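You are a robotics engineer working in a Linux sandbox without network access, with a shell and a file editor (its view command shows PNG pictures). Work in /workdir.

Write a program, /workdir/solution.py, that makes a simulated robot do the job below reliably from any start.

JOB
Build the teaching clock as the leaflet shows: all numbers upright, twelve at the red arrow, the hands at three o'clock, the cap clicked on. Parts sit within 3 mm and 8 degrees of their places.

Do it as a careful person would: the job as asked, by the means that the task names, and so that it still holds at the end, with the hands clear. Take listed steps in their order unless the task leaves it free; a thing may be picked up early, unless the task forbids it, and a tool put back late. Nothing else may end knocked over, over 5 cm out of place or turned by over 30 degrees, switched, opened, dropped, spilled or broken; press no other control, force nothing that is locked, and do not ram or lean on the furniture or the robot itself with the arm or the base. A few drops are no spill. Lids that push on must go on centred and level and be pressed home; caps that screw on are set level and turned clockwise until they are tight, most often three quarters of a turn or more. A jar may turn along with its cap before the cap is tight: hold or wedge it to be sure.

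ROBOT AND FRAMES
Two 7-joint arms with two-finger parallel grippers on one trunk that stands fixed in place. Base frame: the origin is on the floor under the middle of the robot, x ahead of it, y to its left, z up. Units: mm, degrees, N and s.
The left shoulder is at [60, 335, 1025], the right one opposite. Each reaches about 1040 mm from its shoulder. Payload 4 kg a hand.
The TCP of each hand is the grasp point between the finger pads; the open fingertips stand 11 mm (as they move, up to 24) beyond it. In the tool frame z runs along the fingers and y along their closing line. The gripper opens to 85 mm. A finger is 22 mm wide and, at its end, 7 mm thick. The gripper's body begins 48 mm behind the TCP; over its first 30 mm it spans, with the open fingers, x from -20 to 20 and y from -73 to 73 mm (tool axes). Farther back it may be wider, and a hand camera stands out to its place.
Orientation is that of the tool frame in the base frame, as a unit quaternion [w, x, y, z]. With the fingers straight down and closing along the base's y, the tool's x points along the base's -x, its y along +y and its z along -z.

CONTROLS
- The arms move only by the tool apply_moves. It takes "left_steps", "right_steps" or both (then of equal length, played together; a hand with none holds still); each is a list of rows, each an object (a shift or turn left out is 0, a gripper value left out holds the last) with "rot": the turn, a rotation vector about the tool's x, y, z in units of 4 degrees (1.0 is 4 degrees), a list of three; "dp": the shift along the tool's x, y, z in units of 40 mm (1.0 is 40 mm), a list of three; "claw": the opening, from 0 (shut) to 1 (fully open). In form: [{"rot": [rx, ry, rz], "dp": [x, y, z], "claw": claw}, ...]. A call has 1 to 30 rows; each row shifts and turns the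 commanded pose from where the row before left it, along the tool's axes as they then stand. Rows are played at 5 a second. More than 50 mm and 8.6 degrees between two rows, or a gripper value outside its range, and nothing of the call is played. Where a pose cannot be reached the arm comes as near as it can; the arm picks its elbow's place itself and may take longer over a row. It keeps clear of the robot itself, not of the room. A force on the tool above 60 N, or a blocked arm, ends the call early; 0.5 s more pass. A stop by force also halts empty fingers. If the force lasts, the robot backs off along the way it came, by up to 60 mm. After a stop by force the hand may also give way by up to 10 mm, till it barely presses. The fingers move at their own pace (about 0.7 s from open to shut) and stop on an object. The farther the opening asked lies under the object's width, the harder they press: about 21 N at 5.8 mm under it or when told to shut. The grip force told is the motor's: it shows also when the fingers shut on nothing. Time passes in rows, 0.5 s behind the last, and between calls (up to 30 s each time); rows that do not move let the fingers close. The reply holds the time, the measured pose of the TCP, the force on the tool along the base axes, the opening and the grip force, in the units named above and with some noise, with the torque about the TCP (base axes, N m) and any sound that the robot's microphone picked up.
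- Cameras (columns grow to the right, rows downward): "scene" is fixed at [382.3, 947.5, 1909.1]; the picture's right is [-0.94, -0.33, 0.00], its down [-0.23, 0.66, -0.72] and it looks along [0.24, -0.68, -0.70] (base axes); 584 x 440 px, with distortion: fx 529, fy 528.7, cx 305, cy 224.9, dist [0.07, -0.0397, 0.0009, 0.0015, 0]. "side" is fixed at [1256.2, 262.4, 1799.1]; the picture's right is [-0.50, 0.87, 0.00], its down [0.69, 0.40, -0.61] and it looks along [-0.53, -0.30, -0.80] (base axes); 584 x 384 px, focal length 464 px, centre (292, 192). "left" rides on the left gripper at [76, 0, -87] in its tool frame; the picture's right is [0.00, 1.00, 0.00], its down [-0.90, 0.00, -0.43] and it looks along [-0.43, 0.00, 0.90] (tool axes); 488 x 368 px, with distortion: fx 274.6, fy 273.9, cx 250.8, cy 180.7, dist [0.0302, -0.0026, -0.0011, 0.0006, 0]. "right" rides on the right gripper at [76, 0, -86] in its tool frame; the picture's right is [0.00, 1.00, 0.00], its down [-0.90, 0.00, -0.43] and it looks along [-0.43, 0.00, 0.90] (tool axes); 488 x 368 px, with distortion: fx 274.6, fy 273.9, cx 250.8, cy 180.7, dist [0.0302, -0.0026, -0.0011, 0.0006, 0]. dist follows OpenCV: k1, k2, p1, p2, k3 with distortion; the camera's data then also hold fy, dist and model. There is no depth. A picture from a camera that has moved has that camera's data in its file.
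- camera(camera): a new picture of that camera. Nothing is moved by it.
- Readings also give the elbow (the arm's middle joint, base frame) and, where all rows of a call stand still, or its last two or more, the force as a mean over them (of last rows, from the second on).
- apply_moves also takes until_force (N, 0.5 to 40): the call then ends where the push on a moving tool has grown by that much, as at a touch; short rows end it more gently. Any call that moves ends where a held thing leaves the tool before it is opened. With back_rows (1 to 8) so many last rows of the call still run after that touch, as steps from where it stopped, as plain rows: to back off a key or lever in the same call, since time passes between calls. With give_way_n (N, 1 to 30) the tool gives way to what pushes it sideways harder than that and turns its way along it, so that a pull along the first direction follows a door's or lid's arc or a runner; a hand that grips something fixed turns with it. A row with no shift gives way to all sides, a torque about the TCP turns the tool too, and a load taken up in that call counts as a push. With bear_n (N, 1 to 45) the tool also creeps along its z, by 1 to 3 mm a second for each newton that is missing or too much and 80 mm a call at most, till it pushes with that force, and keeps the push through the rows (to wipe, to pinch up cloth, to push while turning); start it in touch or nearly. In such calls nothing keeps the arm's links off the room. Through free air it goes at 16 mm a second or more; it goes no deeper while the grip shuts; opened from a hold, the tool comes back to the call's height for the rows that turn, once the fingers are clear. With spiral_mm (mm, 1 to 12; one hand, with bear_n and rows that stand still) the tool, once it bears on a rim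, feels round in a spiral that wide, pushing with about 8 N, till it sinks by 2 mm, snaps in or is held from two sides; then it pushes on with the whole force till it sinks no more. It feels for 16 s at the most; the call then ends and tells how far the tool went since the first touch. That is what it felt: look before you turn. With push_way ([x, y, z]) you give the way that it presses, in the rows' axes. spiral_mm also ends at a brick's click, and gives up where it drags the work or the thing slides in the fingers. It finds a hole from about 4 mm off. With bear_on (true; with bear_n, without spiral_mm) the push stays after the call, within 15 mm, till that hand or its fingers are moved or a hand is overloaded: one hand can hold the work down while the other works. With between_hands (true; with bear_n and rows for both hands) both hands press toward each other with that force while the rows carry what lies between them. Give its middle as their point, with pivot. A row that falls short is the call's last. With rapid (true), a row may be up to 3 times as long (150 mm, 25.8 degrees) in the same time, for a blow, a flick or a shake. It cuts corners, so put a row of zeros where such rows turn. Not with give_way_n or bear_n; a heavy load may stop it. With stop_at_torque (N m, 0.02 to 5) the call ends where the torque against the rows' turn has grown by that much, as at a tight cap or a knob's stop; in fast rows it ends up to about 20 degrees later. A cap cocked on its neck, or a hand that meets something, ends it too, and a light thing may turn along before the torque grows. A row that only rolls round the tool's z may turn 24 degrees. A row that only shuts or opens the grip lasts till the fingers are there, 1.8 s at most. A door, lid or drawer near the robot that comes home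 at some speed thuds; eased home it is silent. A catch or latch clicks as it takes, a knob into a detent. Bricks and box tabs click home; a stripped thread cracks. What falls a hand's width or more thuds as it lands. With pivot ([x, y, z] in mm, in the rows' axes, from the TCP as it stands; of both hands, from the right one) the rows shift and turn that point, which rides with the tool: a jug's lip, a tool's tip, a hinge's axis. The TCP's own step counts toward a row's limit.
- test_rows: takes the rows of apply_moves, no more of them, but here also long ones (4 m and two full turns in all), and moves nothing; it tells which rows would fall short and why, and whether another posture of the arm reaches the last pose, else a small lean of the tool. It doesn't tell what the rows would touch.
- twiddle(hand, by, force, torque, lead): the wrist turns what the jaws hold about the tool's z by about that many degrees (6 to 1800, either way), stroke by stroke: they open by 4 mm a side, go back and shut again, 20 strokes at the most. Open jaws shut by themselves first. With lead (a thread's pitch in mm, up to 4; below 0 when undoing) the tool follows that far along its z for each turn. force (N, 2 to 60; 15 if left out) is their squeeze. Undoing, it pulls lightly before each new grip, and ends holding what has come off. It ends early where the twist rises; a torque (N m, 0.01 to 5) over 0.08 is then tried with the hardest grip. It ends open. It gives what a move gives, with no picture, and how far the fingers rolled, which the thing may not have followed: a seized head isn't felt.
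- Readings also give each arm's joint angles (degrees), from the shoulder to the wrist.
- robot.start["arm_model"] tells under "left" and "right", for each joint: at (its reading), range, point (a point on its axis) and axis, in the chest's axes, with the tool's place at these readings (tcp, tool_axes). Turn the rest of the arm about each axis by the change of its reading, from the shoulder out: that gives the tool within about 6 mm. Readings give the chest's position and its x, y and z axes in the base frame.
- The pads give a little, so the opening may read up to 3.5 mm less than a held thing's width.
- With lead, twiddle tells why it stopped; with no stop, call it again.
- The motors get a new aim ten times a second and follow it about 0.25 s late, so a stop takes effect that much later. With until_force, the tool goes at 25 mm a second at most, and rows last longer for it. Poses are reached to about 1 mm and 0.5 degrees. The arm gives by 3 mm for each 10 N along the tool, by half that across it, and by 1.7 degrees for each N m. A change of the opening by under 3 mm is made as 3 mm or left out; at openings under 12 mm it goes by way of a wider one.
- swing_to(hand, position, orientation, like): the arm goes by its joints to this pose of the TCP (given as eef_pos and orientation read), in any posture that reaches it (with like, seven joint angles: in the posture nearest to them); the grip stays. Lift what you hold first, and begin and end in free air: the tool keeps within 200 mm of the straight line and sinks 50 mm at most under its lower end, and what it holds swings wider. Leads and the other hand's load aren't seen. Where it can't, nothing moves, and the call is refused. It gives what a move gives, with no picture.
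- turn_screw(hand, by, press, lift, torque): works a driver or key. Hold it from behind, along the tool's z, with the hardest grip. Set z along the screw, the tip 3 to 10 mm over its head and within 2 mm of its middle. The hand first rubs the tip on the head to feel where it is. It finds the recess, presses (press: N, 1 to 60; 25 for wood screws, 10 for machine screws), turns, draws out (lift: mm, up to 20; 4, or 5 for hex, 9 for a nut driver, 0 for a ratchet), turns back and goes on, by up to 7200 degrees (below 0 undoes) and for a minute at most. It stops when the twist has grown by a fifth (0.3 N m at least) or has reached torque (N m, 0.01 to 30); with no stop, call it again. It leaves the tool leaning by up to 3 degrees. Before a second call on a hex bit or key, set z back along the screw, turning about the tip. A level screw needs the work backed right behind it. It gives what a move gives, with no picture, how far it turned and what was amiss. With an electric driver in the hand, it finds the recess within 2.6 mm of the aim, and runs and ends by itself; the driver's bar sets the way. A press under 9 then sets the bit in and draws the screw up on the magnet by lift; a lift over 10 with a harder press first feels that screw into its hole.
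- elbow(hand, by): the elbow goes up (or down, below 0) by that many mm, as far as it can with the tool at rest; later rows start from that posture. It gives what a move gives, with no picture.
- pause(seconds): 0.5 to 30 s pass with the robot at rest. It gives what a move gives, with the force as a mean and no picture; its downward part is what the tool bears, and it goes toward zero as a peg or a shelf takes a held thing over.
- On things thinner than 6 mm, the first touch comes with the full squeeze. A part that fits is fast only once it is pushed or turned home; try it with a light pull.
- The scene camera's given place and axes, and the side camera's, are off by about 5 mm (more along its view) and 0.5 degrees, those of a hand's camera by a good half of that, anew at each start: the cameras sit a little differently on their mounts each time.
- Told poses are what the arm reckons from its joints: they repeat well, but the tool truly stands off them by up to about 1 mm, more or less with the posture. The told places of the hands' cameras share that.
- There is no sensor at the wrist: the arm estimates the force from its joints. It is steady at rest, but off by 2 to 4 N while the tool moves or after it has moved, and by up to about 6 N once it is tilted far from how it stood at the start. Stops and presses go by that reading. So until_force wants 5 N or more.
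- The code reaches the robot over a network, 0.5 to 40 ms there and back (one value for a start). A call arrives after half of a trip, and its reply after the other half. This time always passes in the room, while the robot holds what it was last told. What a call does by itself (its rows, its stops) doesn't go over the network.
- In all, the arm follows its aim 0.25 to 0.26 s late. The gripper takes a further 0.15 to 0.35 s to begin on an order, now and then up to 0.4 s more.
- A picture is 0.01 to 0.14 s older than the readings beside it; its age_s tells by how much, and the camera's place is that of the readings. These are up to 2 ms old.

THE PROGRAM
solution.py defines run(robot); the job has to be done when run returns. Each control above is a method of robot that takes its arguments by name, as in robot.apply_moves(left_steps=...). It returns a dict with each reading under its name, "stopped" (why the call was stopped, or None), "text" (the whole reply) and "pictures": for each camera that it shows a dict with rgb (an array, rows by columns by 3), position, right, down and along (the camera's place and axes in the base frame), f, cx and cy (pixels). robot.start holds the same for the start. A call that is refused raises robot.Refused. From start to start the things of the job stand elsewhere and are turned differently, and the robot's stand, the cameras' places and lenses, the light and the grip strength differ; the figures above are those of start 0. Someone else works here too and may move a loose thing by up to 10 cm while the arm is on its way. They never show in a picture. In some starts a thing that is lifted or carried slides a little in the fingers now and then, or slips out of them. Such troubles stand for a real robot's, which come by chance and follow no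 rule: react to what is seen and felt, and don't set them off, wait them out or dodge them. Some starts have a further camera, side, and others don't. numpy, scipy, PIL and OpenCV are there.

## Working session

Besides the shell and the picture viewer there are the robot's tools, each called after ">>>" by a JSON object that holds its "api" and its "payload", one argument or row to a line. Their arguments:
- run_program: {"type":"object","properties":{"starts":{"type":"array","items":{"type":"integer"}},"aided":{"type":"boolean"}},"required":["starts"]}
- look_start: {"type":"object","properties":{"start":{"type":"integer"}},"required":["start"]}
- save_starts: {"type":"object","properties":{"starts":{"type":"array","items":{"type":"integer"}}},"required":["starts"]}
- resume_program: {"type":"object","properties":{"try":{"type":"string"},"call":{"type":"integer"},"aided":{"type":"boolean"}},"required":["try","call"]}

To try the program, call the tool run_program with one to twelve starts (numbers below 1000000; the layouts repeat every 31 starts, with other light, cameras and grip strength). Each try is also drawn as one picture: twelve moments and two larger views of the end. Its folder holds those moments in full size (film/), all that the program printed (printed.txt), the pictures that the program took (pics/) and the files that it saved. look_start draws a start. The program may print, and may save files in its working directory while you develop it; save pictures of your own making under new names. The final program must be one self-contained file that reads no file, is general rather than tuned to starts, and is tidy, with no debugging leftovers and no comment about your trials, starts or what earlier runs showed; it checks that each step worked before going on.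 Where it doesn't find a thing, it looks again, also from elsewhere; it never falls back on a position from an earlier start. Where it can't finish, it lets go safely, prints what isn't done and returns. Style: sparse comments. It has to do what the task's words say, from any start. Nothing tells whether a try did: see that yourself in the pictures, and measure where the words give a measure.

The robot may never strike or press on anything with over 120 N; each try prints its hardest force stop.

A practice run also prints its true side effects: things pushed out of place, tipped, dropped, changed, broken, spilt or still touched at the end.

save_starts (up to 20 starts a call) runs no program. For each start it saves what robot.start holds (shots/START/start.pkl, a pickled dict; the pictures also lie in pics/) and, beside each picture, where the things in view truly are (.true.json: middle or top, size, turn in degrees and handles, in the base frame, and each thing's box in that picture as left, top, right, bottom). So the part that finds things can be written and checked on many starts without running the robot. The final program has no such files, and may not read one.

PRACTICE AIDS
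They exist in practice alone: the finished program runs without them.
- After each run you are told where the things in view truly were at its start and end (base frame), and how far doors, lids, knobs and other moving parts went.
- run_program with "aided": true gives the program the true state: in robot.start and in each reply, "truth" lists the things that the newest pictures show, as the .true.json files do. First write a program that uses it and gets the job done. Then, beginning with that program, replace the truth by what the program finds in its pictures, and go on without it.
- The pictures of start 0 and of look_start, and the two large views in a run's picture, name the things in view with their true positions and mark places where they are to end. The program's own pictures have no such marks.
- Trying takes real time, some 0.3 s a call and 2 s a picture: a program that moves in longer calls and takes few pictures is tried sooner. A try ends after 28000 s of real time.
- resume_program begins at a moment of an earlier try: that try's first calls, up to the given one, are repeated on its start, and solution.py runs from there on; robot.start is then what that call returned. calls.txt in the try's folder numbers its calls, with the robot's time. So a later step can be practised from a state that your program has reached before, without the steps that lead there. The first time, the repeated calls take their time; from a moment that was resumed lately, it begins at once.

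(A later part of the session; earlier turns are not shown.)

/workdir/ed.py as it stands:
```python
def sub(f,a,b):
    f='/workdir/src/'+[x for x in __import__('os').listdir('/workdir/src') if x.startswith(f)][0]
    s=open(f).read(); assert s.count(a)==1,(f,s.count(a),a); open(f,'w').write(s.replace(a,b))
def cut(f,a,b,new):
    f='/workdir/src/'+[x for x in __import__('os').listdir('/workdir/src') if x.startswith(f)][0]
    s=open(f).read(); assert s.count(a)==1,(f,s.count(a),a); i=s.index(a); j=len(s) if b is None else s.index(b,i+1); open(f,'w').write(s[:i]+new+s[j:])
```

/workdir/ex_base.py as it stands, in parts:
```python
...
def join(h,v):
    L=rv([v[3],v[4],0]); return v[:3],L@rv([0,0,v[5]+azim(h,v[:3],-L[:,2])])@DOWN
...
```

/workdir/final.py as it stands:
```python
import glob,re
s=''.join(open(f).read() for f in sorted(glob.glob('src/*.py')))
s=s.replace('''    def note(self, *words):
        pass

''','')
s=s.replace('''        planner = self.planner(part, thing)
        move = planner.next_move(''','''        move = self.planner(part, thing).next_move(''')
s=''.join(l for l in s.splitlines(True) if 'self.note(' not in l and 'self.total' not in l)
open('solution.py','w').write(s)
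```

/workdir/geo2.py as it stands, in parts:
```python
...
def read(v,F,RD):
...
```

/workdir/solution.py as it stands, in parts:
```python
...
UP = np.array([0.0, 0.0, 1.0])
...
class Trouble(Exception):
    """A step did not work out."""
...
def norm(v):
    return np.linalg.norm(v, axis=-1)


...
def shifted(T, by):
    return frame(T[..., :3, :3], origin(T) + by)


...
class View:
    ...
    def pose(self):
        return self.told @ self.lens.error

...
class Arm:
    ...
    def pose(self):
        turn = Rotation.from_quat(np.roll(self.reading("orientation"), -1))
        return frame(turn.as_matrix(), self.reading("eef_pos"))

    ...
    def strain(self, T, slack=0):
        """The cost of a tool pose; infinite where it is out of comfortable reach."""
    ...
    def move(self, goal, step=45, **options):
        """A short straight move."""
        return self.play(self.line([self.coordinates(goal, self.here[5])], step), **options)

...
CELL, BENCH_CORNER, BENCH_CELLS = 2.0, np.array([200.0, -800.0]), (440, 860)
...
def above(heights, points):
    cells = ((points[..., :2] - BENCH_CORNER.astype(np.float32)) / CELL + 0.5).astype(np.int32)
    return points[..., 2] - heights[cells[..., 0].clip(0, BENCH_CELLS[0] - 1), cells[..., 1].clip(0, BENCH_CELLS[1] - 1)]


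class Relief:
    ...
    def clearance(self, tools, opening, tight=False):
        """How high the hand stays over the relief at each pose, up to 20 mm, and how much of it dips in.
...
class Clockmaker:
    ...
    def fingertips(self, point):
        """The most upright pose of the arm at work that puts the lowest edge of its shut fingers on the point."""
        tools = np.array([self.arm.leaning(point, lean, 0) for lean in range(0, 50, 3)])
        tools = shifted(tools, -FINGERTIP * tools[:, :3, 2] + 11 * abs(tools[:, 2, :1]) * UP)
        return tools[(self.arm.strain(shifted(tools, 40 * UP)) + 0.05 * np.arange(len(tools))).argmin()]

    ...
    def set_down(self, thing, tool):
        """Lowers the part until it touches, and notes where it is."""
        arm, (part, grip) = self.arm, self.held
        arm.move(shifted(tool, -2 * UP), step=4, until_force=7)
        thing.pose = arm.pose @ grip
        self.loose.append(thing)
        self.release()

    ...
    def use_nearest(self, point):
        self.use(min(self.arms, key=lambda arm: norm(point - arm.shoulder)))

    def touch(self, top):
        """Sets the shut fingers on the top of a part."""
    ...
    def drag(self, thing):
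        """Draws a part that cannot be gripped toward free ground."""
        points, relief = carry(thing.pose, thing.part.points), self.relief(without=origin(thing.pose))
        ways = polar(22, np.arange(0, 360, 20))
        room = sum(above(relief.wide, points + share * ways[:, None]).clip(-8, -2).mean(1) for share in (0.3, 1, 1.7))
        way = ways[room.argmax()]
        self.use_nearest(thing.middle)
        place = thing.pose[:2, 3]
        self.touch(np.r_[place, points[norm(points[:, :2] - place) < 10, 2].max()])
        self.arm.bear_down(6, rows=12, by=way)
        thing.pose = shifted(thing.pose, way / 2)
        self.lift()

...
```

```bash
cd /workdir; cat > tmp/e8.py <<'E'
from ed import *
sub('g_','''    return points[..., 2] - heights[cells[..., 0].clip(0, BENCH_CELLS[0] - 1), cells[..., 1].clip(0, BENCH_CELLS[1] - 1)]
''','''    rows, columns = (cells[..., axis].clip(0, BENCH_CELLS[axis] - 1) for axis in (0, 1))
    return points[..., 2] - heights[rows, columns]
''')
sub('i_','''        arm, (part, grip) = self.arm, self.held
        arm.move(shifted(tool, -2 * UP), step=4, until_force=7)
        thing.pose = arm.pose @ grip
''','''        self.arm.move(shifted(tool, -2 * UP), step=4, until_force=7)
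        thing.pose = self.arm.pose @ self.held[1]
''')
sub('i_','''        self.use_nearest(thing.middle)
        place = thing.pose[:2, 3]
        self.touch(np.r_[place, points[norm(points[:, :2] - place) < 10, 2].max()])
''','''        top = np.r_[thing.pose[:2, 3], points[norm(points[:, :2] - thing.pose[:2, 3]) < 10, 2].max()]
        self.use_nearest(top)
        tool = self.fingertips(top)
        if not np.isfinite(self.arm.strain(tool)) or self.bench.clutter.clearance(tool[None], 0)[1][0] > 3:
            raise Trouble("the fingers cannot get at it")
        self.touch(top)
''')
s=open('final.py').read().replace("s=''.join(l for","s=s.replace('''view.tool) @ pose\\n        return fit\\n''','''view.tool) @ pose\\n''')\ns=''.join(l for"); open('final.py','w').write(s)
E
python3 tmp/e8.py; python3 final.py; python3 -c "import solution"; awk 'length>120{print FNR": "length}' solution.py; grep -n "return fit" solution.py; grep -n -i "debug\|trial\|start [0-9]\|open(\|pickle\|truth" solution.py; ls runs/024_start125; head -20 truthtab.py
```

```text
788:        return fit + 0.3 * max(match, 0) - norm(offset(pose, guess)) / 100, fit, pose
1644:        return fit > (0.62 if cap else 0.45) and norm(offset(pose, seat) / [2.5, 2.5, 2.5, 4, 4, 4]) < 1
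792:        shifts, trials = lattice(np.arange(-6, 7), [0], np.arange(-4, 11)).reshape(-1, 3), []
798:            trials.append((sharp.max() - norm(turn * [2, 1, 2]) / 200, shifted(turned, axes @ shifts[sharp.argmax()])))
799:        for _, start in sorted(trials, key=lambda trial: -trial[0])[:4]:
calls.txt
dev.txt
film
film.png
log.pkl
pics
printed.txt
snaps.pkl
solution.py
import json,glob,pickle,sys
def truth(s):
    th={}
    for f in glob.glob(f'shots/{s}/pics/*.true.json'):
        for t in json.load(open(f))['things']: th[t['name']]=t
    return th
if __name__=='__main__':
  for s in range(31):
    th=truth(s)
    print('start',s,len(th),[c for c in pickle.load(open(f'shots/{s}/start.pkl','rb'))['pictures']])
    for n,t in sorted(th.items()):
        if s<3 or t['tilt']!=0 or 'block' not in n: print('   ',n,t['centre'],t['size'],t['yaw'],t['tilt'],t['foot_top_z'], {k:v for k,v in t.items() if k not in('name','centre','size','yaw','tilt','foot_top_z','box')})
```

```bash
cd /workdir; python3 - <<'E'
s=open('src/e_see.py').read()
s=s.replace('shifts, trials = lattice','shifts, slides = lattice').replace('trials.append(','slides.append(').replace('for _, start in sorted(trials, key=lambda trial: -trial[0])[:4]:','for _, start in sorted(slides, key=lambda slide: -slide[0])[:4]:')
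open('src/e_see.py','w').write(s)
E
python3 final.py; python3 -c "import solution"; grep -c "trial" solution.py; md5sum solution.py; cp solution.py final_027.py
```

```text
0
418db469581a563d87553584bb731b2b  solution.py
```

>>> {"api": "run_program", "payload": {
  "starts": [137,138,139,140,141,142,143,144,145,146,147,148]
}}

```text
start 137: the program ran to its end; ended at 1154 s after 801 calls; force stops 0; side effects: none; picture: runs/027_start137/film.png
truly, at the start (base frame, mm): teaching clock face middle [635.0, 0.0, 878.0], turned -90.0 degrees; number seven block middle [561.0, 418.0, 872.0], turned 26.0 degrees; number two block middle [536.0, 154.0, 860.0], turned 99.0 degrees; number twelve block middle [607.0, 364.0, 872.0], turned 67.0 degrees; number nine block middle [686.0, 256.0, 872.0], turned 132.0 degrees; number four block middle [585.0, 230.0, 872.0], turned 113.0 degrees; number five block middle [563.0, 287.0, 872.0], turned 112.0 degrees; number one block middle [523.0, -226.0, 872.0], turned 5.0 degrees; number ten block middle [528.0, -163.0, 872.0], turned -80.0 degrees; number six block middle [484.0, -354.0, 863.0], turned -108.0 degrees; number eleven block middle [638.0, -349.0, 872.0], turned 159.0 degrees; number three block middle [588.0, -129.0, 863.0], turned 110.0 degrees; number eight block middle [555.0, -276.0, 872.0], turned 21.0 degrees; hour hand middle [747.0, 309.0, 865.0], turned -120.0 degrees; minute hand middle [714.0, -184.0, 865.0], turned 97.0 degrees; axle cap middle [728.0, -390.0, 867.0], turned -154.0 degrees
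truly, at the end (base frame, mm): teaching clock face middle [634.0, 0.0, 878.0], turned -90.0 degrees; number seven block middle [553.0, 48.0, 874.0], turned -90.0 degrees; number two block middle [680.0, -81.0, 874.0], turned -90.0 degrees; number twelve block middle [728.0, 0.0, 874.0], turned -91.0 degrees; number nine block middle [635.0, 94.0, 874.0], turned -90.0 degrees; number four block middle [587.0, -81.0, 874.0], turned -90.0 degrees; number five block middle [553.0, -47.0, 874.0], turned -90.0 degrees; number one block middle [715.0, -48.0, 874.0], turned -90.0 degrees; number ten block middle [681.0, 82.0, 874.0], turned -90.0 degrees; number six block middle [540.0, 0.0, 874.0], turned -90.0 degrees; number eleven block middle [716.0, 47.0, 874.0], turned -90.0 degrees; number three block middle [633.0, -94.0, 874.0], turned -90.0 degrees; number eight block middle [587.0, 81.0, 874.0], turned -90.0 degrees; hour hand middle [634.0, -12.0, 877.0], turned -180.0 degrees; minute hand middle [657.0, 0.0, 889.0], turned -90.0 degrees; axle cap middle [634.0, 0.0, 904.0], turned -156.0 degrees
The block 1 needs another try: stopped in row 11 (right hand): the held thing left the tool; the commanded pose is now the measured one.
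The block 8 needs another try: it no longer lies where it was seen.
The block 8 needs another try: stopped in row 7 (right hand): the held thing left the tool; the commanded pose is now the measured one.
The clock is built.

start 138: the program ran to its end; ended at 856 s after 638 calls; force stops 0; side effects: none; picture: runs/027_start138/film.png
truly, at the start (base frame, mm): teaching clock face middle [635.0, 100.0, 878.0], turned -90.0 degrees; number seven block middle [676.0, 382.0, 872.0], turned -11.0 degrees; number two block middle [725.0, 439.0, 872.0], turned -152.0 degrees; number twelve block middle [505.0, 466.0, 872.0], turned 77.0 degrees; number nine block middle [591.0, 281.0, 872.0], turned 157.0 degrees; number four block middle [626.0, 369.0, 872.0], turned -94.0 degrees; number five block middle [719.0, 330.0, 872.0], turned -85.0 degrees; number one block middle [682.0, -313.0, 872.0], turned -70.0 degrees; number ten block middle [531.0, -124.0, 872.0], turned -11.0 degrees; number six block middle [555.0, -52.0, 869.0], turned 155.0 degrees; number eleven block middle [660.0, -47.0, 860.0], turned 59.0 degrees; number three block middle [624.0, -149.0, 872.0], turned 154.0 degrees; number eight block middle [761.0, -288.0, 869.0], turned 72.0 degrees; hour hand middle [677.0, 525.0, 865.0], turned 135.0 degrees; minute hand middle [728.0, -146.0, 865.0], turned -95.0 degrees; axle cap middle [697.0, -244.0, 867.0], turned -46.0 degrees
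truly, at the end (base frame, mm): teaching clock face middle [635.0, 100.0, 878.0], turned -90.0 degrees; number seven block middle [553.0, 147.0, 874.0], turned -90.0 degrees; number two block middle [682.0, 18.0, 874.0], turned -89.0 degrees; number twelve block middle [729.0, 100.0, 874.0], turned -90.0 degrees; number nine block middle [635.0, 194.0, 874.0], turned -90.0 degrees; number four block middle [587.0, 19.0, 874.0], turned -90.0 degrees; number five block middle [553.0, 53.0, 874.0], turned -90.0 degrees; number one block middle [717.0, 53.0, 874.0], turned -90.0 degrees; number ten block middle [682.0, 182.0, 874.0], turned -90.0 degrees; number six block middle [540.0, 100.0, 874.0], turned -90.0 degrees; number eleven block middle [717.0, 147.0, 874.0], turned -90.0 degrees; number three block middle [634.0, 5.0, 874.0], turned -90.0 degrees; number eight block middle [587.0, 182.0, 874.0], turned -90.0 degrees; hour hand middle [636.0, 88.0, 877.0], turned -176.0 degrees; minute hand middle [658.0, 100.0, 889.0], turned -90.0 degrees; axle cap middle [635.0, 100.0, 904.0], turned -24.0 degrees
The clock is built.

start 139: the program ran to its end; ended at 906 s after 658 calls; force stops 0; side effects: none; picture: runs/027_start139/film.png
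truly, at the start (base frame, mm): teaching clock face middle [611.0, -2.0, 878.0], turned -90.0 degrees; number seven block middle [709.0, 238.0, 872.0], turned -103.0 degrees; number two block middle [728.0, 179.0, 872.0], turned -95.0 degrees; number twelve block middle [533.0, 165.0, 869.0], turned 138.0 degrees; number nine block middle [614.0, 166.0, 872.0], turned 116.0 degrees; number four block middle [520.0, 302.0, 867.0], turned 110.0 degrees; number five block middle [630.0, 390.0, 872.0], turned 174.0 degrees; number one block middle [486.0, -185.0, 864.0], turned -98.0 degrees; number ten block middle [534.0, -307.0, 872.0], turned 112.0 degrees; number six block middle [515.0, -416.0, 872.0], turned -146.0 degrees; number eleven block middle [655.0, -371.0, 872.0], turned 143.0 degrees; number three block middle [736.0, -264.0, 872.0], turned 156.0 degrees; number eight block middle [741.0, -190.0, 872.0], turned 135.0 degrees; hour hand middle [713.0, 318.0, 865.0], turned -164.0 degrees; minute hand middle [757.0, -310.0, 865.0], turned -91.0 degrees; axle cap middle [677.0, -418.0, 867.0], turned 94.0 degrees
truly, at the end (base frame, mm): teaching clock face middle [611.0, -2.0, 878.0], turned -90.0 degrees; number seven block middle [529.0, 45.0, 874.0], turned -90.0 degrees; number two block middle [658.0, -84.0, 874.0], turned -90.0 degrees; number twelve block middle [706.0, -3.0, 874.0], turned -90.0 degrees; number nine block middle [611.0, 92.0, 874.0], turned -90.0 degrees; number four block middle [564.0, -84.0, 874.0], turned -90.0 degrees; number five block middle [529.0, -50.0, 874.0], turned -90.0 degrees; number one block middle [693.0, -49.0, 874.0], turned -90.0 degrees; number ten block middle [658.0, 79.0, 874.0], turned -90.0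 degrees; number six block middle [517.0, -2.0, 874.0], turned -90.0 degrees; number eleven block middle [693.0, 45.0, 874.0], turned -90.0 degrees; number three block middle [611.0, -97.0, 874.0], turned -90.0 degrees; number eight block middle [564.0, 79.0, 874.0], turned -90.0 degrees; hour hand middle [611.0, -14.0, 877.0], turned 179.0 degrees; minute hand middle [634.0, -2.0, 889.0], turned -90.0 degrees; axle cap middle [611.0, -2.0, 904.0], turned 136.0 degrees
The block 10 needs another try: it no longer lies where it was seen.
The block 10 needs another try: stopped in row 4 (right hand): the held thing left the tool; the commanded pose is now the measured one.
The clock is built.

start 140: the program ran to its end; ended at 903 s after 634 calls; force stops 0; side effects: none; picture: runs/027_start140/film.png
truly, at the start (base frame, mm): teaching clock face middle [624.0, 141.0, 878.0], turned -89.0 degrees; number seven block middle [483.0, 467.0, 864.0], turned 98.0 degrees; number two block middle [685.0, 575.0, 872.0], turned 113.0 degrees; number twelve block middle [567.0, 577.0, 872.0], turned -122.0 degrees; number nine block middle [579.0, 451.0, 872.0], turned 73.0 degrees; number four block middle [650.0, 523.0, 872.0], turned 57.0 degrees; number five block middle [597.0, 323.0, 869.0], turned 26.0 degrees; number one block middle [584.0, -93.0, 872.0], turned -88.0 degrees; number ten block middle [503.0, -47.0, 863.0], turned 179.0 degrees; number six block middle [656.0, -200.0, 872.0], turned 110.0 degrees; number eleven block middle [634.0, -40.0, 872.0], turned 127.0 degrees; number three block middle [737.0, -257.0, 872.0], turned 20.0 degrees; number eight block middle [528.0, -110.0, 872.0], turned -159.0 degrees; hour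 hand middle [752.0, 391.0, 861.0], turned -10.0 degrees; minute hand middle [713.0, -102.0, 865.0], turned 117.0 degrees; axle cap middle [698.0, -196.0, 867.0], turned -164.0 degrees
truly, at the end (base frame, mm): teaching clock face middle [624.0, 141.0, 878.0], turned -89.0 degrees; number seven block middle [542.0, 187.0, 874.0], turned -89.0 degrees; number two block middle [671.0, 60.0, 874.0], turned -89.0 degrees; number twelve block middle [718.0, 141.0, 874.0], turned -90.0 degrees; number nine block middle [623.0, 234.0, 874.0], turned -89.0 degrees; number four block middle [578.0, 59.0, 874.0], turned -89.0 degrees; number five block middle [543.0, 93.0, 874.0], turned -89.0 degrees; number one block middle [705.0, 95.0, 874.0], turned -90.0 degrees; number ten block middle [670.0, 223.0, 874.0], turned -90.0 degrees; number six block middle [530.0, 139.0, 874.0], turned -89.0 degrees; number eleven block middle [704.0, 189.0, 874.0], turned -89.0 degrees; number three block middle [624.0, 47.0, 874.0], turned -90.0 degrees; number eight block middle [576.0, 222.0, 874.0], turned -89.0 degrees; hour hand middle [624.0, 130.0, 877.0], turned -180.0 degrees; minute hand middle [647.0, 141.0, 889.0], turned -90.0 degrees; axle cap middle [624.0, 141.0, 904.0], turned -134.0 degrees
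The block 2 needs another try: stopped in row 18 (left hand): the held thing left the tool; the commanded pose is now the measured one.
The clock is built.

start 141: the program ran to its end; ended at 693 s after 530 calls; force stops 0; side effects: none; picture: runs/027_start141/film.png
truly, at the start (base frame, mm): teaching clock face middle [635.0, 0.0, 878.0], turned -90.0 degrees; number seven block middle [503.0, 266.0, 867.0], turned -91.0 degrees; number two block middle [527.0, 339.0, 872.0], turned -169.0 degrees; number twelve block middle [716.0, 214.0, 872.0], turned 53.0 degrees; number nine block middle [706.0, 310.0, 872.0], turned 77.0 degrees; number four block middle [576.0, 193.0, 872.0], turned 76.0 degrees; number five block middle [637.0, 268.0, 872.0], turned 36.0 degrees; number one block middle [615.0, -220.0, 872.0], turned -103.0 degrees; number ten block middle [506.0, -281.0, 867.0], turned -63.0 degrees; number six block middle [639.0, -336.0, 872.0], turned 76.0 degrees; number eleven block middle [696.0, -359.0, 872.0], turned -141.0 degrees; number three block middle [590.0, -276.0, 872.0], turned 64.0 degrees; number eight block middle [563.0, -323.0, 872.0], turned 100.0 degrees; hour hand middle [645.0, 417.0, 865.0], turned -16.0 degrees; minute hand middle [723.0, -286.0, 865.0], turned 66.0 degrees; axle cap middle [745.0, -339.0, 867.0], turned -81.0 degrees
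truly, at the end (base frame, mm): teaching clock face middle [635.0, 0.0, 878.0], turned -90.0 degrees; number seven block middle [553.0, 47.0, 874.0], turned -89.0 degrees; number two block middle [683.0, -81.0, 874.0], turned -90.0 degrees; number twelve block middle [729.0, 1.0, 874.0], turned -90.0 degrees; number nine block middle [634.0, 95.0, 874.0], turned -90.0 degrees; number four block middle [589.0, -81.0, 874.0], turned -90.0 degrees; number five block middle [554.0, -47.0, 874.0], turned -90.0 degrees; number one block middle [716.0, -46.0, 874.0], turned -90.0 degrees; number ten block middle [681.0, 82.0, 874.0], turned -90.0 degrees; number six block middle [541.0, -1.0, 874.0], turned -90.0 degrees; number eleven block middle [716.0, 48.0, 874.0], turned -90.0 degrees; number three block middle [636.0, -94.0, 874.0], turned -90.0 degrees; number eight block middle [587.0, 81.0, 874.0], turned -90.0 degrees; hour hand middle [635.0, -11.0, 877.0], turned -180.0 degrees; minute hand middle [658.0, 0.0, 889.0], turned -90.0 degrees; axle cap middle [635.0, 0.0, 904.0], turned -42.0 degrees
The clock is built.

start 142: the program ran to its end; ended at 740 s after 553 calls; force stops 0; side effects: none; picture: runs/027_start142/film.png
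truly, at the start (base frame, mm): teaching clock face middle [635.0, 200.0, 878.0], turned -90.0 degrees; number seven block middle [605.0, 449.0, 872.0], turned 109.0 degrees; number two block middle [520.0, 368.0, 872.0], turned 145.0 degrees; number twelve block middle [516.0, 500.0, 872.0], turned 71.0 degrees; number nine block middle [628.0, 632.0, 863.0], turned 175.0 degrees; number four block middle [688.0, 363.0, 872.0], turned -42.0 degrees; number five block middle [727.0, 516.0, 872.0], turned -18.0 degrees; number one block middle [503.0, 26.0, 864.0], turned 55.0 degrees; number ten block middle [581.0, -185.0, 872.0], turned -164.0 degrees; number six block middle [706.0, 40.0, 872.0], turned 31.0 degrees; number eleven block middle [703.0, -216.0, 872.0], turned -111.0 degrees; number three block middle [499.0, -206.0, 863.0], turned -5.0 degrees; number eight block middle [541.0, -19.0, 872.0], turned -119.0 degrees; hour hand middle [725.0, 622.0, 861.0], turned -65.0 degrees; minute hand middle [739.0, -54.0, 865.0], turned 57.0 degrees; axle cap middle [730.0, -128.0, 867.0], turned 9.0 degrees
truly, at the end (base frame, mm): teaching clock face middle [635.0, 200.0, 878.0], turned -90.0 degrees; number seven block middle [553.0, 248.0, 874.0], turned -90.0 degrees; number two block middle [682.0, 119.0, 874.0], turned -90.0 degrees; number twelve block middle [729.0, 200.0, 874.0], turned -90.0 degrees; number nine block middle [634.0, 295.0, 874.0], turned -90.0 degrees; number four block middle [587.0, 119.0, 874.0], turned -90.0 degrees; number five block middle [553.0, 153.0, 874.0], turned -90.0 degrees; number one block middle [716.0, 153.0, 874.0], turned -90.0 degrees; number ten block middle [682.0, 282.0, 874.0], turned -90.0 degrees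; number six block middle [540.0, 200.0, 874.0], turned -90.0 degrees; number eleven block middle [716.0, 247.0, 874.0], turned -90.0 degrees; number three block middle [635.0, 106.0, 874.0], turned -90.0 degrees; number eight block middle [587.0, 282.0, 874.0], turned -90.0 degrees; hour hand middle [635.0, 189.0, 877.0], turned -178.0 degrees; minute hand middle [657.0, 200.0, 889.0], turned -90.0 degrees; axle cap middle [635.0, 200.0, 904.0], turned 23.0 degrees
The clock is built.

start 143: the program ran to its end; ended at 902 s after 637 calls; force stops 0; side effects: none; picture: runs/027_start143/film.png
truly, at the start (base frame, mm): teaching clock face middle [635.0, 100.0, 878.0], turned -90.0 degrees; number seven block middle [654.0, 326.0, 872.0], turned -158.0 degrees; number two block middle [582.0, 294.0, 872.0], turned 85.0 degrees; number twelve block middle [753.0, 322.0, 872.0], turned 111.0 degrees; number nine block middle [705.0, 262.0, 872.0], turned 142.0 degrees; number four block middle [748.0, 380.0, 872.0], turned -85.0 degrees; number five block middle [506.0, 333.0, 863.0], turned 35.0 degrees; number one block middle [600.0, -255.0, 872.0], turned -110.0 degrees; number ten block middle [612.0, -313.0, 872.0], turned 124.0 degrees; number six block middle [488.0, -122.0, 863.0], turned -101.0 degrees; number eleven block middle [535.0, -209.0, 872.0], turned -6.0 degrees; number three block middle [663.0, -152.0, 872.0], turned 88.0 degrees; number eight block middle [744.0, -251.0, 872.0], turned 142.0 degrees; hour hand middle [675.0, 489.0, 865.0], turned 10.0 degrees; minute hand middle [740.0, -87.0, 865.0], turned -135.0 degrees; axle cap middle [692.0, -235.0, 867.0], turned 9.0 degrees
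truly, at the end (base frame, mm): teaching clock face middle [635.0, 100.0, 878.0], turned -90.0 degrees; number seven block middle [554.0, 147.0, 874.0], turned -90.0 degrees; number two block middle [682.0, 19.0, 874.0], turned -90.0 degrees; number twelve block middle [730.0, 100.0, 874.0], turned -90.0 degrees; number nine block middle [636.0, 195.0, 874.0], turned -90.0 degrees; number four block middle [589.0, 19.0, 874.0], turned -90.0 degrees; number five block middle [553.0, 54.0, 874.0], turned -90.0 degrees; number one block middle [717.0, 53.0, 874.0], turned -90.0 degrees; number ten block middle [682.0, 182.0, 874.0], turned -92.0 degrees; number six block middle [541.0, 101.0, 874.0], turned -90.0 degrees; number eleven block middle [717.0, 148.0, 874.0], turned -90.0 degrees; number three block middle [636.0, 7.0, 874.0], turned -90.0 degrees; number eight block middle [588.0, 181.0, 874.0], turned -90.0 degrees; hour hand middle [636.0, 89.0, 877.0], turned -179.0 degrees; minute hand middle [658.0, 100.0, 889.0], turned -90.0 degrees; axle cap middle [635.0, 100.0, 904.0], turned 24.0 degrees
The block 3 needs another try: stopped in row 1 (right hand): the held thing left the tool; the commanded pose is now the measured one.
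The block 10 needs another try: stopped in row 4 (right hand): the held thing left the tool; the commanded pose is now the measured one.
The clock is built.

start 144: the program ran to its end; ended at 880 s after 628 calls; force stops 0; side effects: none; picture: runs/027_start144/film.png
truly, at the start (base frame, mm): teaching clock face middle [621.0, 2.0, 878.0], turned -86.0 degrees; number seven block middle [619.0, 417.0, 872.0], turned 124.0 degrees; number two block middle [497.0, 299.0, 860.0], turned -20.0 degrees; number twelve block middle [542.0, 236.0, 872.0], turned 17.0 degrees; number nine block middle [721.0, 253.0, 872.0], turned 80.0 degrees; number four block middle [509.0, 182.0, 863.0], turned -101.0 degrees; number five block middle [563.0, 456.0, 860.0], turned 152.0 degrees; number one block middle [484.0, -204.0, 864.0], turned 88.0 degrees; number ten block middle [638.0, -176.0, 872.0], turned -163.0 degrees; number six block middle [527.0, -310.0, 872.0], turned -38.0 degrees; number eleven block middle [726.0, -403.0, 872.0], turned -16.0 degrees; number three block middle [610.0, -265.0, 872.0], turned 5.0 degrees; number eight block middle [659.0, -402.0, 872.0], turned -33.0 degrees; hour hand middle [711.0, 401.0, 865.0], turned -44.0 degrees; minute hand middle [732.0, -235.0, 865.0], turned 137.0 degrees; axle cap middle [687.0, -337.0, 867.0], turned -35.0 degrees
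truly, at the end (base frame, mm): teaching clock face middle [621.0, 2.0, 878.0], turned -86.0 degrees; number seven block middle [536.0, 44.0, 874.0], turned -86.0 degrees; number two block middle [673.0, -75.0, 874.0], turned -86.0 degrees; number twelve block middle [715.0, 9.0, 874.0], turned -86.0 degrees; number nine block middle [615.0, 97.0, 874.0], turned -86.0 degrees; number four block middle [579.0, -82.0, 874.0], turned -86.0 degrees; number five block middle [543.0, -50.0, 874.0], turned -86.0 degrees; number one block middle [705.0, -39.0, 874.0], turned -86.0 degrees; number ten block middle [662.0, 87.0, 874.0], turned -86.0 degrees; number six block middle [527.0, -5.0, 874.0], turned -86.0 degrees; number eleven block middle [699.0, 55.0, 874.0], turned -86.0 degrees; number three block middle [627.0, -92.0, 874.0], turned -86.0 degrees; number eight block middle [568.0, 80.0, 874.0], turned -85.0 degrees; hour hand middle [621.0, -9.0, 877.0], turned -177.0 degrees; minute hand middle [644.0, 4.0, 889.0], turned -86.0 degrees; axle cap middle [621.0, 2.0, 904.0], turned 4.0 degrees
The block 4 needs another try: it no longer lies where it was seen.
The clock is built.

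start 145: the program ran to its end; ended at 764 s after 575 calls; force stops 0; side effects: none; picture: runs/027_start145/film.png
truly, at the start (base frame, mm): teaching clock face middle [635.0, 150.0, 878.0], turned -90.0 degrees; number seven block middle [488.0, 390.0, 864.0], turned -165.0 degrees; number two block middle [640.0, 358.0, 872.0], turned -94.0 degrees; number twelve block middle [531.0, 553.0, 872.0], turned 173.0 degrees; number nine block middle [688.0, 466.0, 872.0], turned 77.0 degrees; number four block middle [732.0, 526.0, 872.0], turned -57.0 degrees; number five block middle [534.0, 503.0, 872.0], turned -31.0 degrees; number one block middle [710.0, -263.0, 872.0], turned -147.0 degrees; number ten block middle [596.0, -122.0, 872.0], turned -67.0 degrees; number six block middle [578.0, -243.0, 872.0], turned -121.0 degrees; number eleven block middle [537.0, 0.0, 869.0], turned -141.0 degrees; number three block middle [529.0, -223.0, 872.0], turned 30.0 degrees; number eight block middle [607.0, -53.0, 872.0], turned -41.0 degrees; hour hand middle [758.0, 396.0, 861.0], turned -8.0 degrees; minute hand middle [763.0, -102.0, 865.0], turned -99.0 degrees; axle cap middle [720.0, -188.0, 867.0], turned -173.0 degrees
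truly, at the end (base frame, mm): teaching clock face middle [635.0, 150.0, 878.0], turned -90.0 degrees; number seven block middle [553.0, 197.0, 874.0], turned -90.0 degrees; number two block middle [682.0, 69.0, 874.0], turned -90.0 degrees; number twelve block middle [729.0, 150.0, 874.0], turned -90.0 degrees; number nine block middle [635.0, 245.0, 874.0], turned -90.0 degrees; number four block middle [588.0, 69.0, 874.0], turned -90.0 degrees; number five block middle [553.0, 103.0, 874.0], turned -90.0 degrees; number one block middle [716.0, 103.0, 874.0], turned -90.0 degrees; number ten block middle [682.0, 232.0, 874.0], turned -89.0 degrees; number six block middle [541.0, 151.0, 874.0], turned -90.0 degrees; number eleven block middle [716.0, 197.0, 874.0], turned -90.0 degrees; number three block middle [635.0, 57.0, 874.0], turned -90.0 degrees; number eight block middle [588.0, 231.0, 874.0], turned -89.0 degrees; hour hand middle [634.0, 139.0, 877.0], turned 179.0 degrees; minute hand middle [658.0, 150.0, 889.0], turned -90.0 degrees; axle cap middle [635.0, 150.0, 904.0], turned -111.0 degrees
The block 5 needs another try: stopped in row 13 (left hand): the held thing left the tool; the commanded pose is now the measured one.
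The clock is built.

start 146: the program ran to its end; ended at 788 s after 560 calls; force stops 0; side effects: none; picture: runs/027_start146/film.png
truly, at the start (base frame, mm): teaching clock face middle [635.0, 50.0, 878.0], turned -90.0 degrees; number seven block middle [546.0, 233.0, 872.0], turned 143.0 degrees; number two block middle [691.0, 309.0, 872.0], turned 78.0 degrees; number twelve block middle [670.0, 497.0, 863.0], turned 172.0 degrees; number nine block middle [582.0, 418.0, 872.0], turned -33.0 degrees; number four block middle [711.0, 239.0, 872.0], turned 153.0 degrees; number five block middle [663.0, 399.0, 872.0], turned 70.0 degrees; number one block middle [560.0, -353.0, 872.0], turned -156.0 degrees; number ten block middle [666.0, -174.0, 872.0], turned -131.0 degrees; number six block middle [535.0, -216.0, 872.0], turned 152.0 degrees; number eleven block middle [626.0, -120.0, 872.0], turned 121.0 degrees; number three block middle [631.0, -282.0, 872.0], turned -52.0 degrees; number eight block middle [613.0, -337.0, 872.0], turned 141.0 degrees; hour hand middle [727.0, 475.0, 863.0], turned 139.0 degrees; minute hand middle [750.0, -185.0, 865.0], turned -35.0 degrees; axle cap middle [718.0, -350.0, 867.0], turned 174.0 degrees
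truly, at the end (base frame, mm): teaching clock face middle [634.0, 56.0, 878.0], turned -92.0 degrees; number seven block middle [554.0, 105.0, 874.0], turned -89.0 degrees; number two block middle [679.0, -26.0, 874.0], turned -92.0 degrees; number twelve block middle [728.0, 54.0, 874.0], turned -91.0 degrees; number nine block middle [637.0, 150.0, 874.0], turned -92.0 degrees; number four block middle [585.0, -24.0, 874.0], turned -91.0 degrees; number five block middle [551.0, 11.0, 874.0], turned -92.0 degrees; number one block middle [714.0, 7.0, 874.0], turned -92.0 degrees; number ten block middle [683.0, 136.0, 874.0], turned -92.0 degrees; number six block middle [541.0, 58.0, 874.0], turned -92.0 degrees; number eleven block middle [718.0, 101.0, 874.0], turned -92.0 degrees; number three block middle [632.0, -38.0, 874.0], turned -91.0 degrees; number eight block middle [590.0, 139.0, 874.0], turned -92.0 degrees; hour hand middle [634.0, 45.0, 877.0], turned 178.0 degrees; minute hand middle [657.0, 56.0, 889.0], turned -91.0 degrees; axle cap middle [634.0, 56.0, 904.0], turned -158.0 degrees
The clock is built.

start 147: the program ran to its end; ended at 888 s after 644 calls; force stops 0; side effects: none; picture: runs/027_start147/film.png
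truly, at the start (base frame, mm): teaching clock face middle [620.0, 13.0, 878.0], turned -91.0 degrees; number seven block middle [561.0, 459.0, 864.0], turned 171.0 degrees; number two block middle [717.0, 361.0, 872.0], turned 33.0 degrees; number twelve block middle [737.0, 212.0, 872.0], turned 136.0 degrees; number nine block middle [604.0, 242.0, 872.0], turned -162.0 degrees; number four block middle [721.0, 306.0, 872.0], turned 7.0 degrees; number five block middle [485.0, 164.0, 860.0], turned -82.0 degrees; number one block middle [608.0, -189.0, 872.0], turned 42.0 degrees; number ten block middle [498.0, -242.0, 864.0], turned -85.0 degrees; number six block middle [489.0, -410.0, 863.0], turned 146.0 degrees; number eleven block middle [623.0, -407.0, 872.0], turned 22.0 degrees; number three block middle [680.0, -396.0, 872.0], turned -69.0 degrees; number eight block middle [633.0, -359.0, 872.0], turned -85.0 degrees; hour hand middle [628.0, 350.0, 865.0], turned 78.0 degrees; minute hand middle [734.0, -160.0, 865.0], turned 78.0 degrees; axle cap middle [743.0, -399.0, 867.0], turned -139.0 degrees
truly, at the end (base frame, mm): teaching clock face middle [620.0, 13.0, 878.0], turned -91.0 degrees; number seven block middle [539.0, 60.0, 874.0], turned -91.0 degrees; number two block middle [667.0, -70.0, 874.0], turned -90.0 degrees; number twelve block middle [714.0, 11.0, 874.0], turned -91.0 degrees; number nine block middle [621.0, 107.0, 874.0], turned -90.0 degrees; number four block middle [572.0, -68.0, 874.0], turned -90.0 degrees; number five block middle [538.0, -33.0, 874.0], turned -90.0 degrees; number one block middle [702.0, -35.0, 874.0], turned -90.0 degrees; number ten block middle [668.0, 94.0, 874.0], turned -91.0 degrees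; number six block middle [526.0, 14.0, 874.0], turned -91.0 degrees; number eleven block middle [703.0, 59.0, 874.0], turned -90.0 degrees; number three block middle [619.0, -82.0, 874.0], turned -91.0 degrees; number eight block middle [574.0, 95.0, 874.0], turned -91.0 degrees; hour hand middle [621.0, 1.0, 877.0], turned 180.0 degrees; minute hand middle [643.0, 12.0, 889.0], turned -91.0 degrees; axle cap middle [620.0, 13.0, 904.0], turned -132.0 degrees
The minute hand needs another try: its place is out of reach.
The clock is built.

start 148: the program ran to its end; ended at 944 s after 684 calls; force stops 0; side effects: none; picture: runs/027_start148/film.png
truly, at the start (base frame, mm): teaching clock face middle [629.0, 105.0, 878.0], turned -90.0 degrees; number seven block middle [720.0, 292.0, 872.0], turned -142.0 degrees; number two block middle [597.0, 392.0, 872.0], turned 58.0 degrees; number twelve block middle [484.0, 501.0, 863.0], turned -47.0 degrees; number nine block middle [523.0, 282.0, 872.0], turned 38.0 degrees; number four block middle [627.0, 519.0, 872.0], turned 10.0 degrees; number five block middle [538.0, 413.0, 872.0], turned -86.0 degrees; number one block middle [675.0, -318.0, 872.0], turned 18.0 degrees; number ten block middle [523.0, -156.0, 872.0], turned 71.0 degrees; number six block middle [595.0, -345.0, 863.0], turned -170.0 degrees; number eleven block middle [731.0, -157.0, 872.0], turned 25.0 degrees; number three block middle [578.0, -58.0, 872.0], turned -6.0 degrees; number eight block middle [755.0, -288.0, 866.0], turned -83.0 degrees; hour hand middle [749.0, 462.0, 865.0], turned -170.0 degrees; minute hand middle [674.0, -208.0, 865.0], turned -80.0 degrees; axle cap middle [687.0, -273.0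, 867.0], turned 86.0 degrees
truly, at the end (base frame, mm): teaching clock face middle [583.0, 100.0, 878.0], turned -88.0 degrees; number seven block middle [499.0, 143.0, 874.0], turned -88.0 degrees; number two block middle [633.0, 20.0, 874.0], turned -87.0 degrees; number twelve block middle [677.0, 104.0, 874.0], turned -87.0 degrees; number nine block middle [579.0, 194.0, 874.0], turned -87.0 degrees; number four block middle [539.0, 17.0, 874.0], turned -87.0 degrees; number five block middle [503.0, 49.0, 874.0], turned -88.0 degrees; number one block middle [666.0, 56.0, 874.0], turned -87.0 degrees; number ten block middle [626.0, 183.0, 874.0], turned -87.0 degrees; number six block middle [489.0, 96.0, 874.0], turned -87.0 degrees; number eleven block middle [662.0, 150.0, 874.0], turned -88.0 degrees; number three block middle [586.0, 6.0, 874.0], turned -87.0 degrees; number eight block middle [532.0, 179.0, 874.0], turned -87.0 degrees; hour hand middle [583.0, 88.0, 877.0], turned -178.0 degrees; minute hand middle [606.0, 101.0, 889.0], turned -86.0 degrees; axle cap middle [583.0, 100.0, 904.0], turned 135.0 degrees
The left camera is not measured yet: the pictures of the dial do not agree.
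The block 6 needs another try: stopped in row 17 (right hand): the held thing left the tool; the commanded pose is now the measured one.
The clock is built.
```

```bash
cd /workdir && md5sum solution.py final_027.py && wc -l solution.py && ls runs | tail -15
```

```text
418db469581a563d87553584bb731b2b  solution.py
418db469581a563d87553584bb731b2b  final_027.py
1945 solution.py
024_start136
025_start132
026_start127
027_start137
027_start138
027_start139
027_start140
027_start141
027_start142
027_start143
027_start144
027_start145
027_start146
027_start147
027_start148
```

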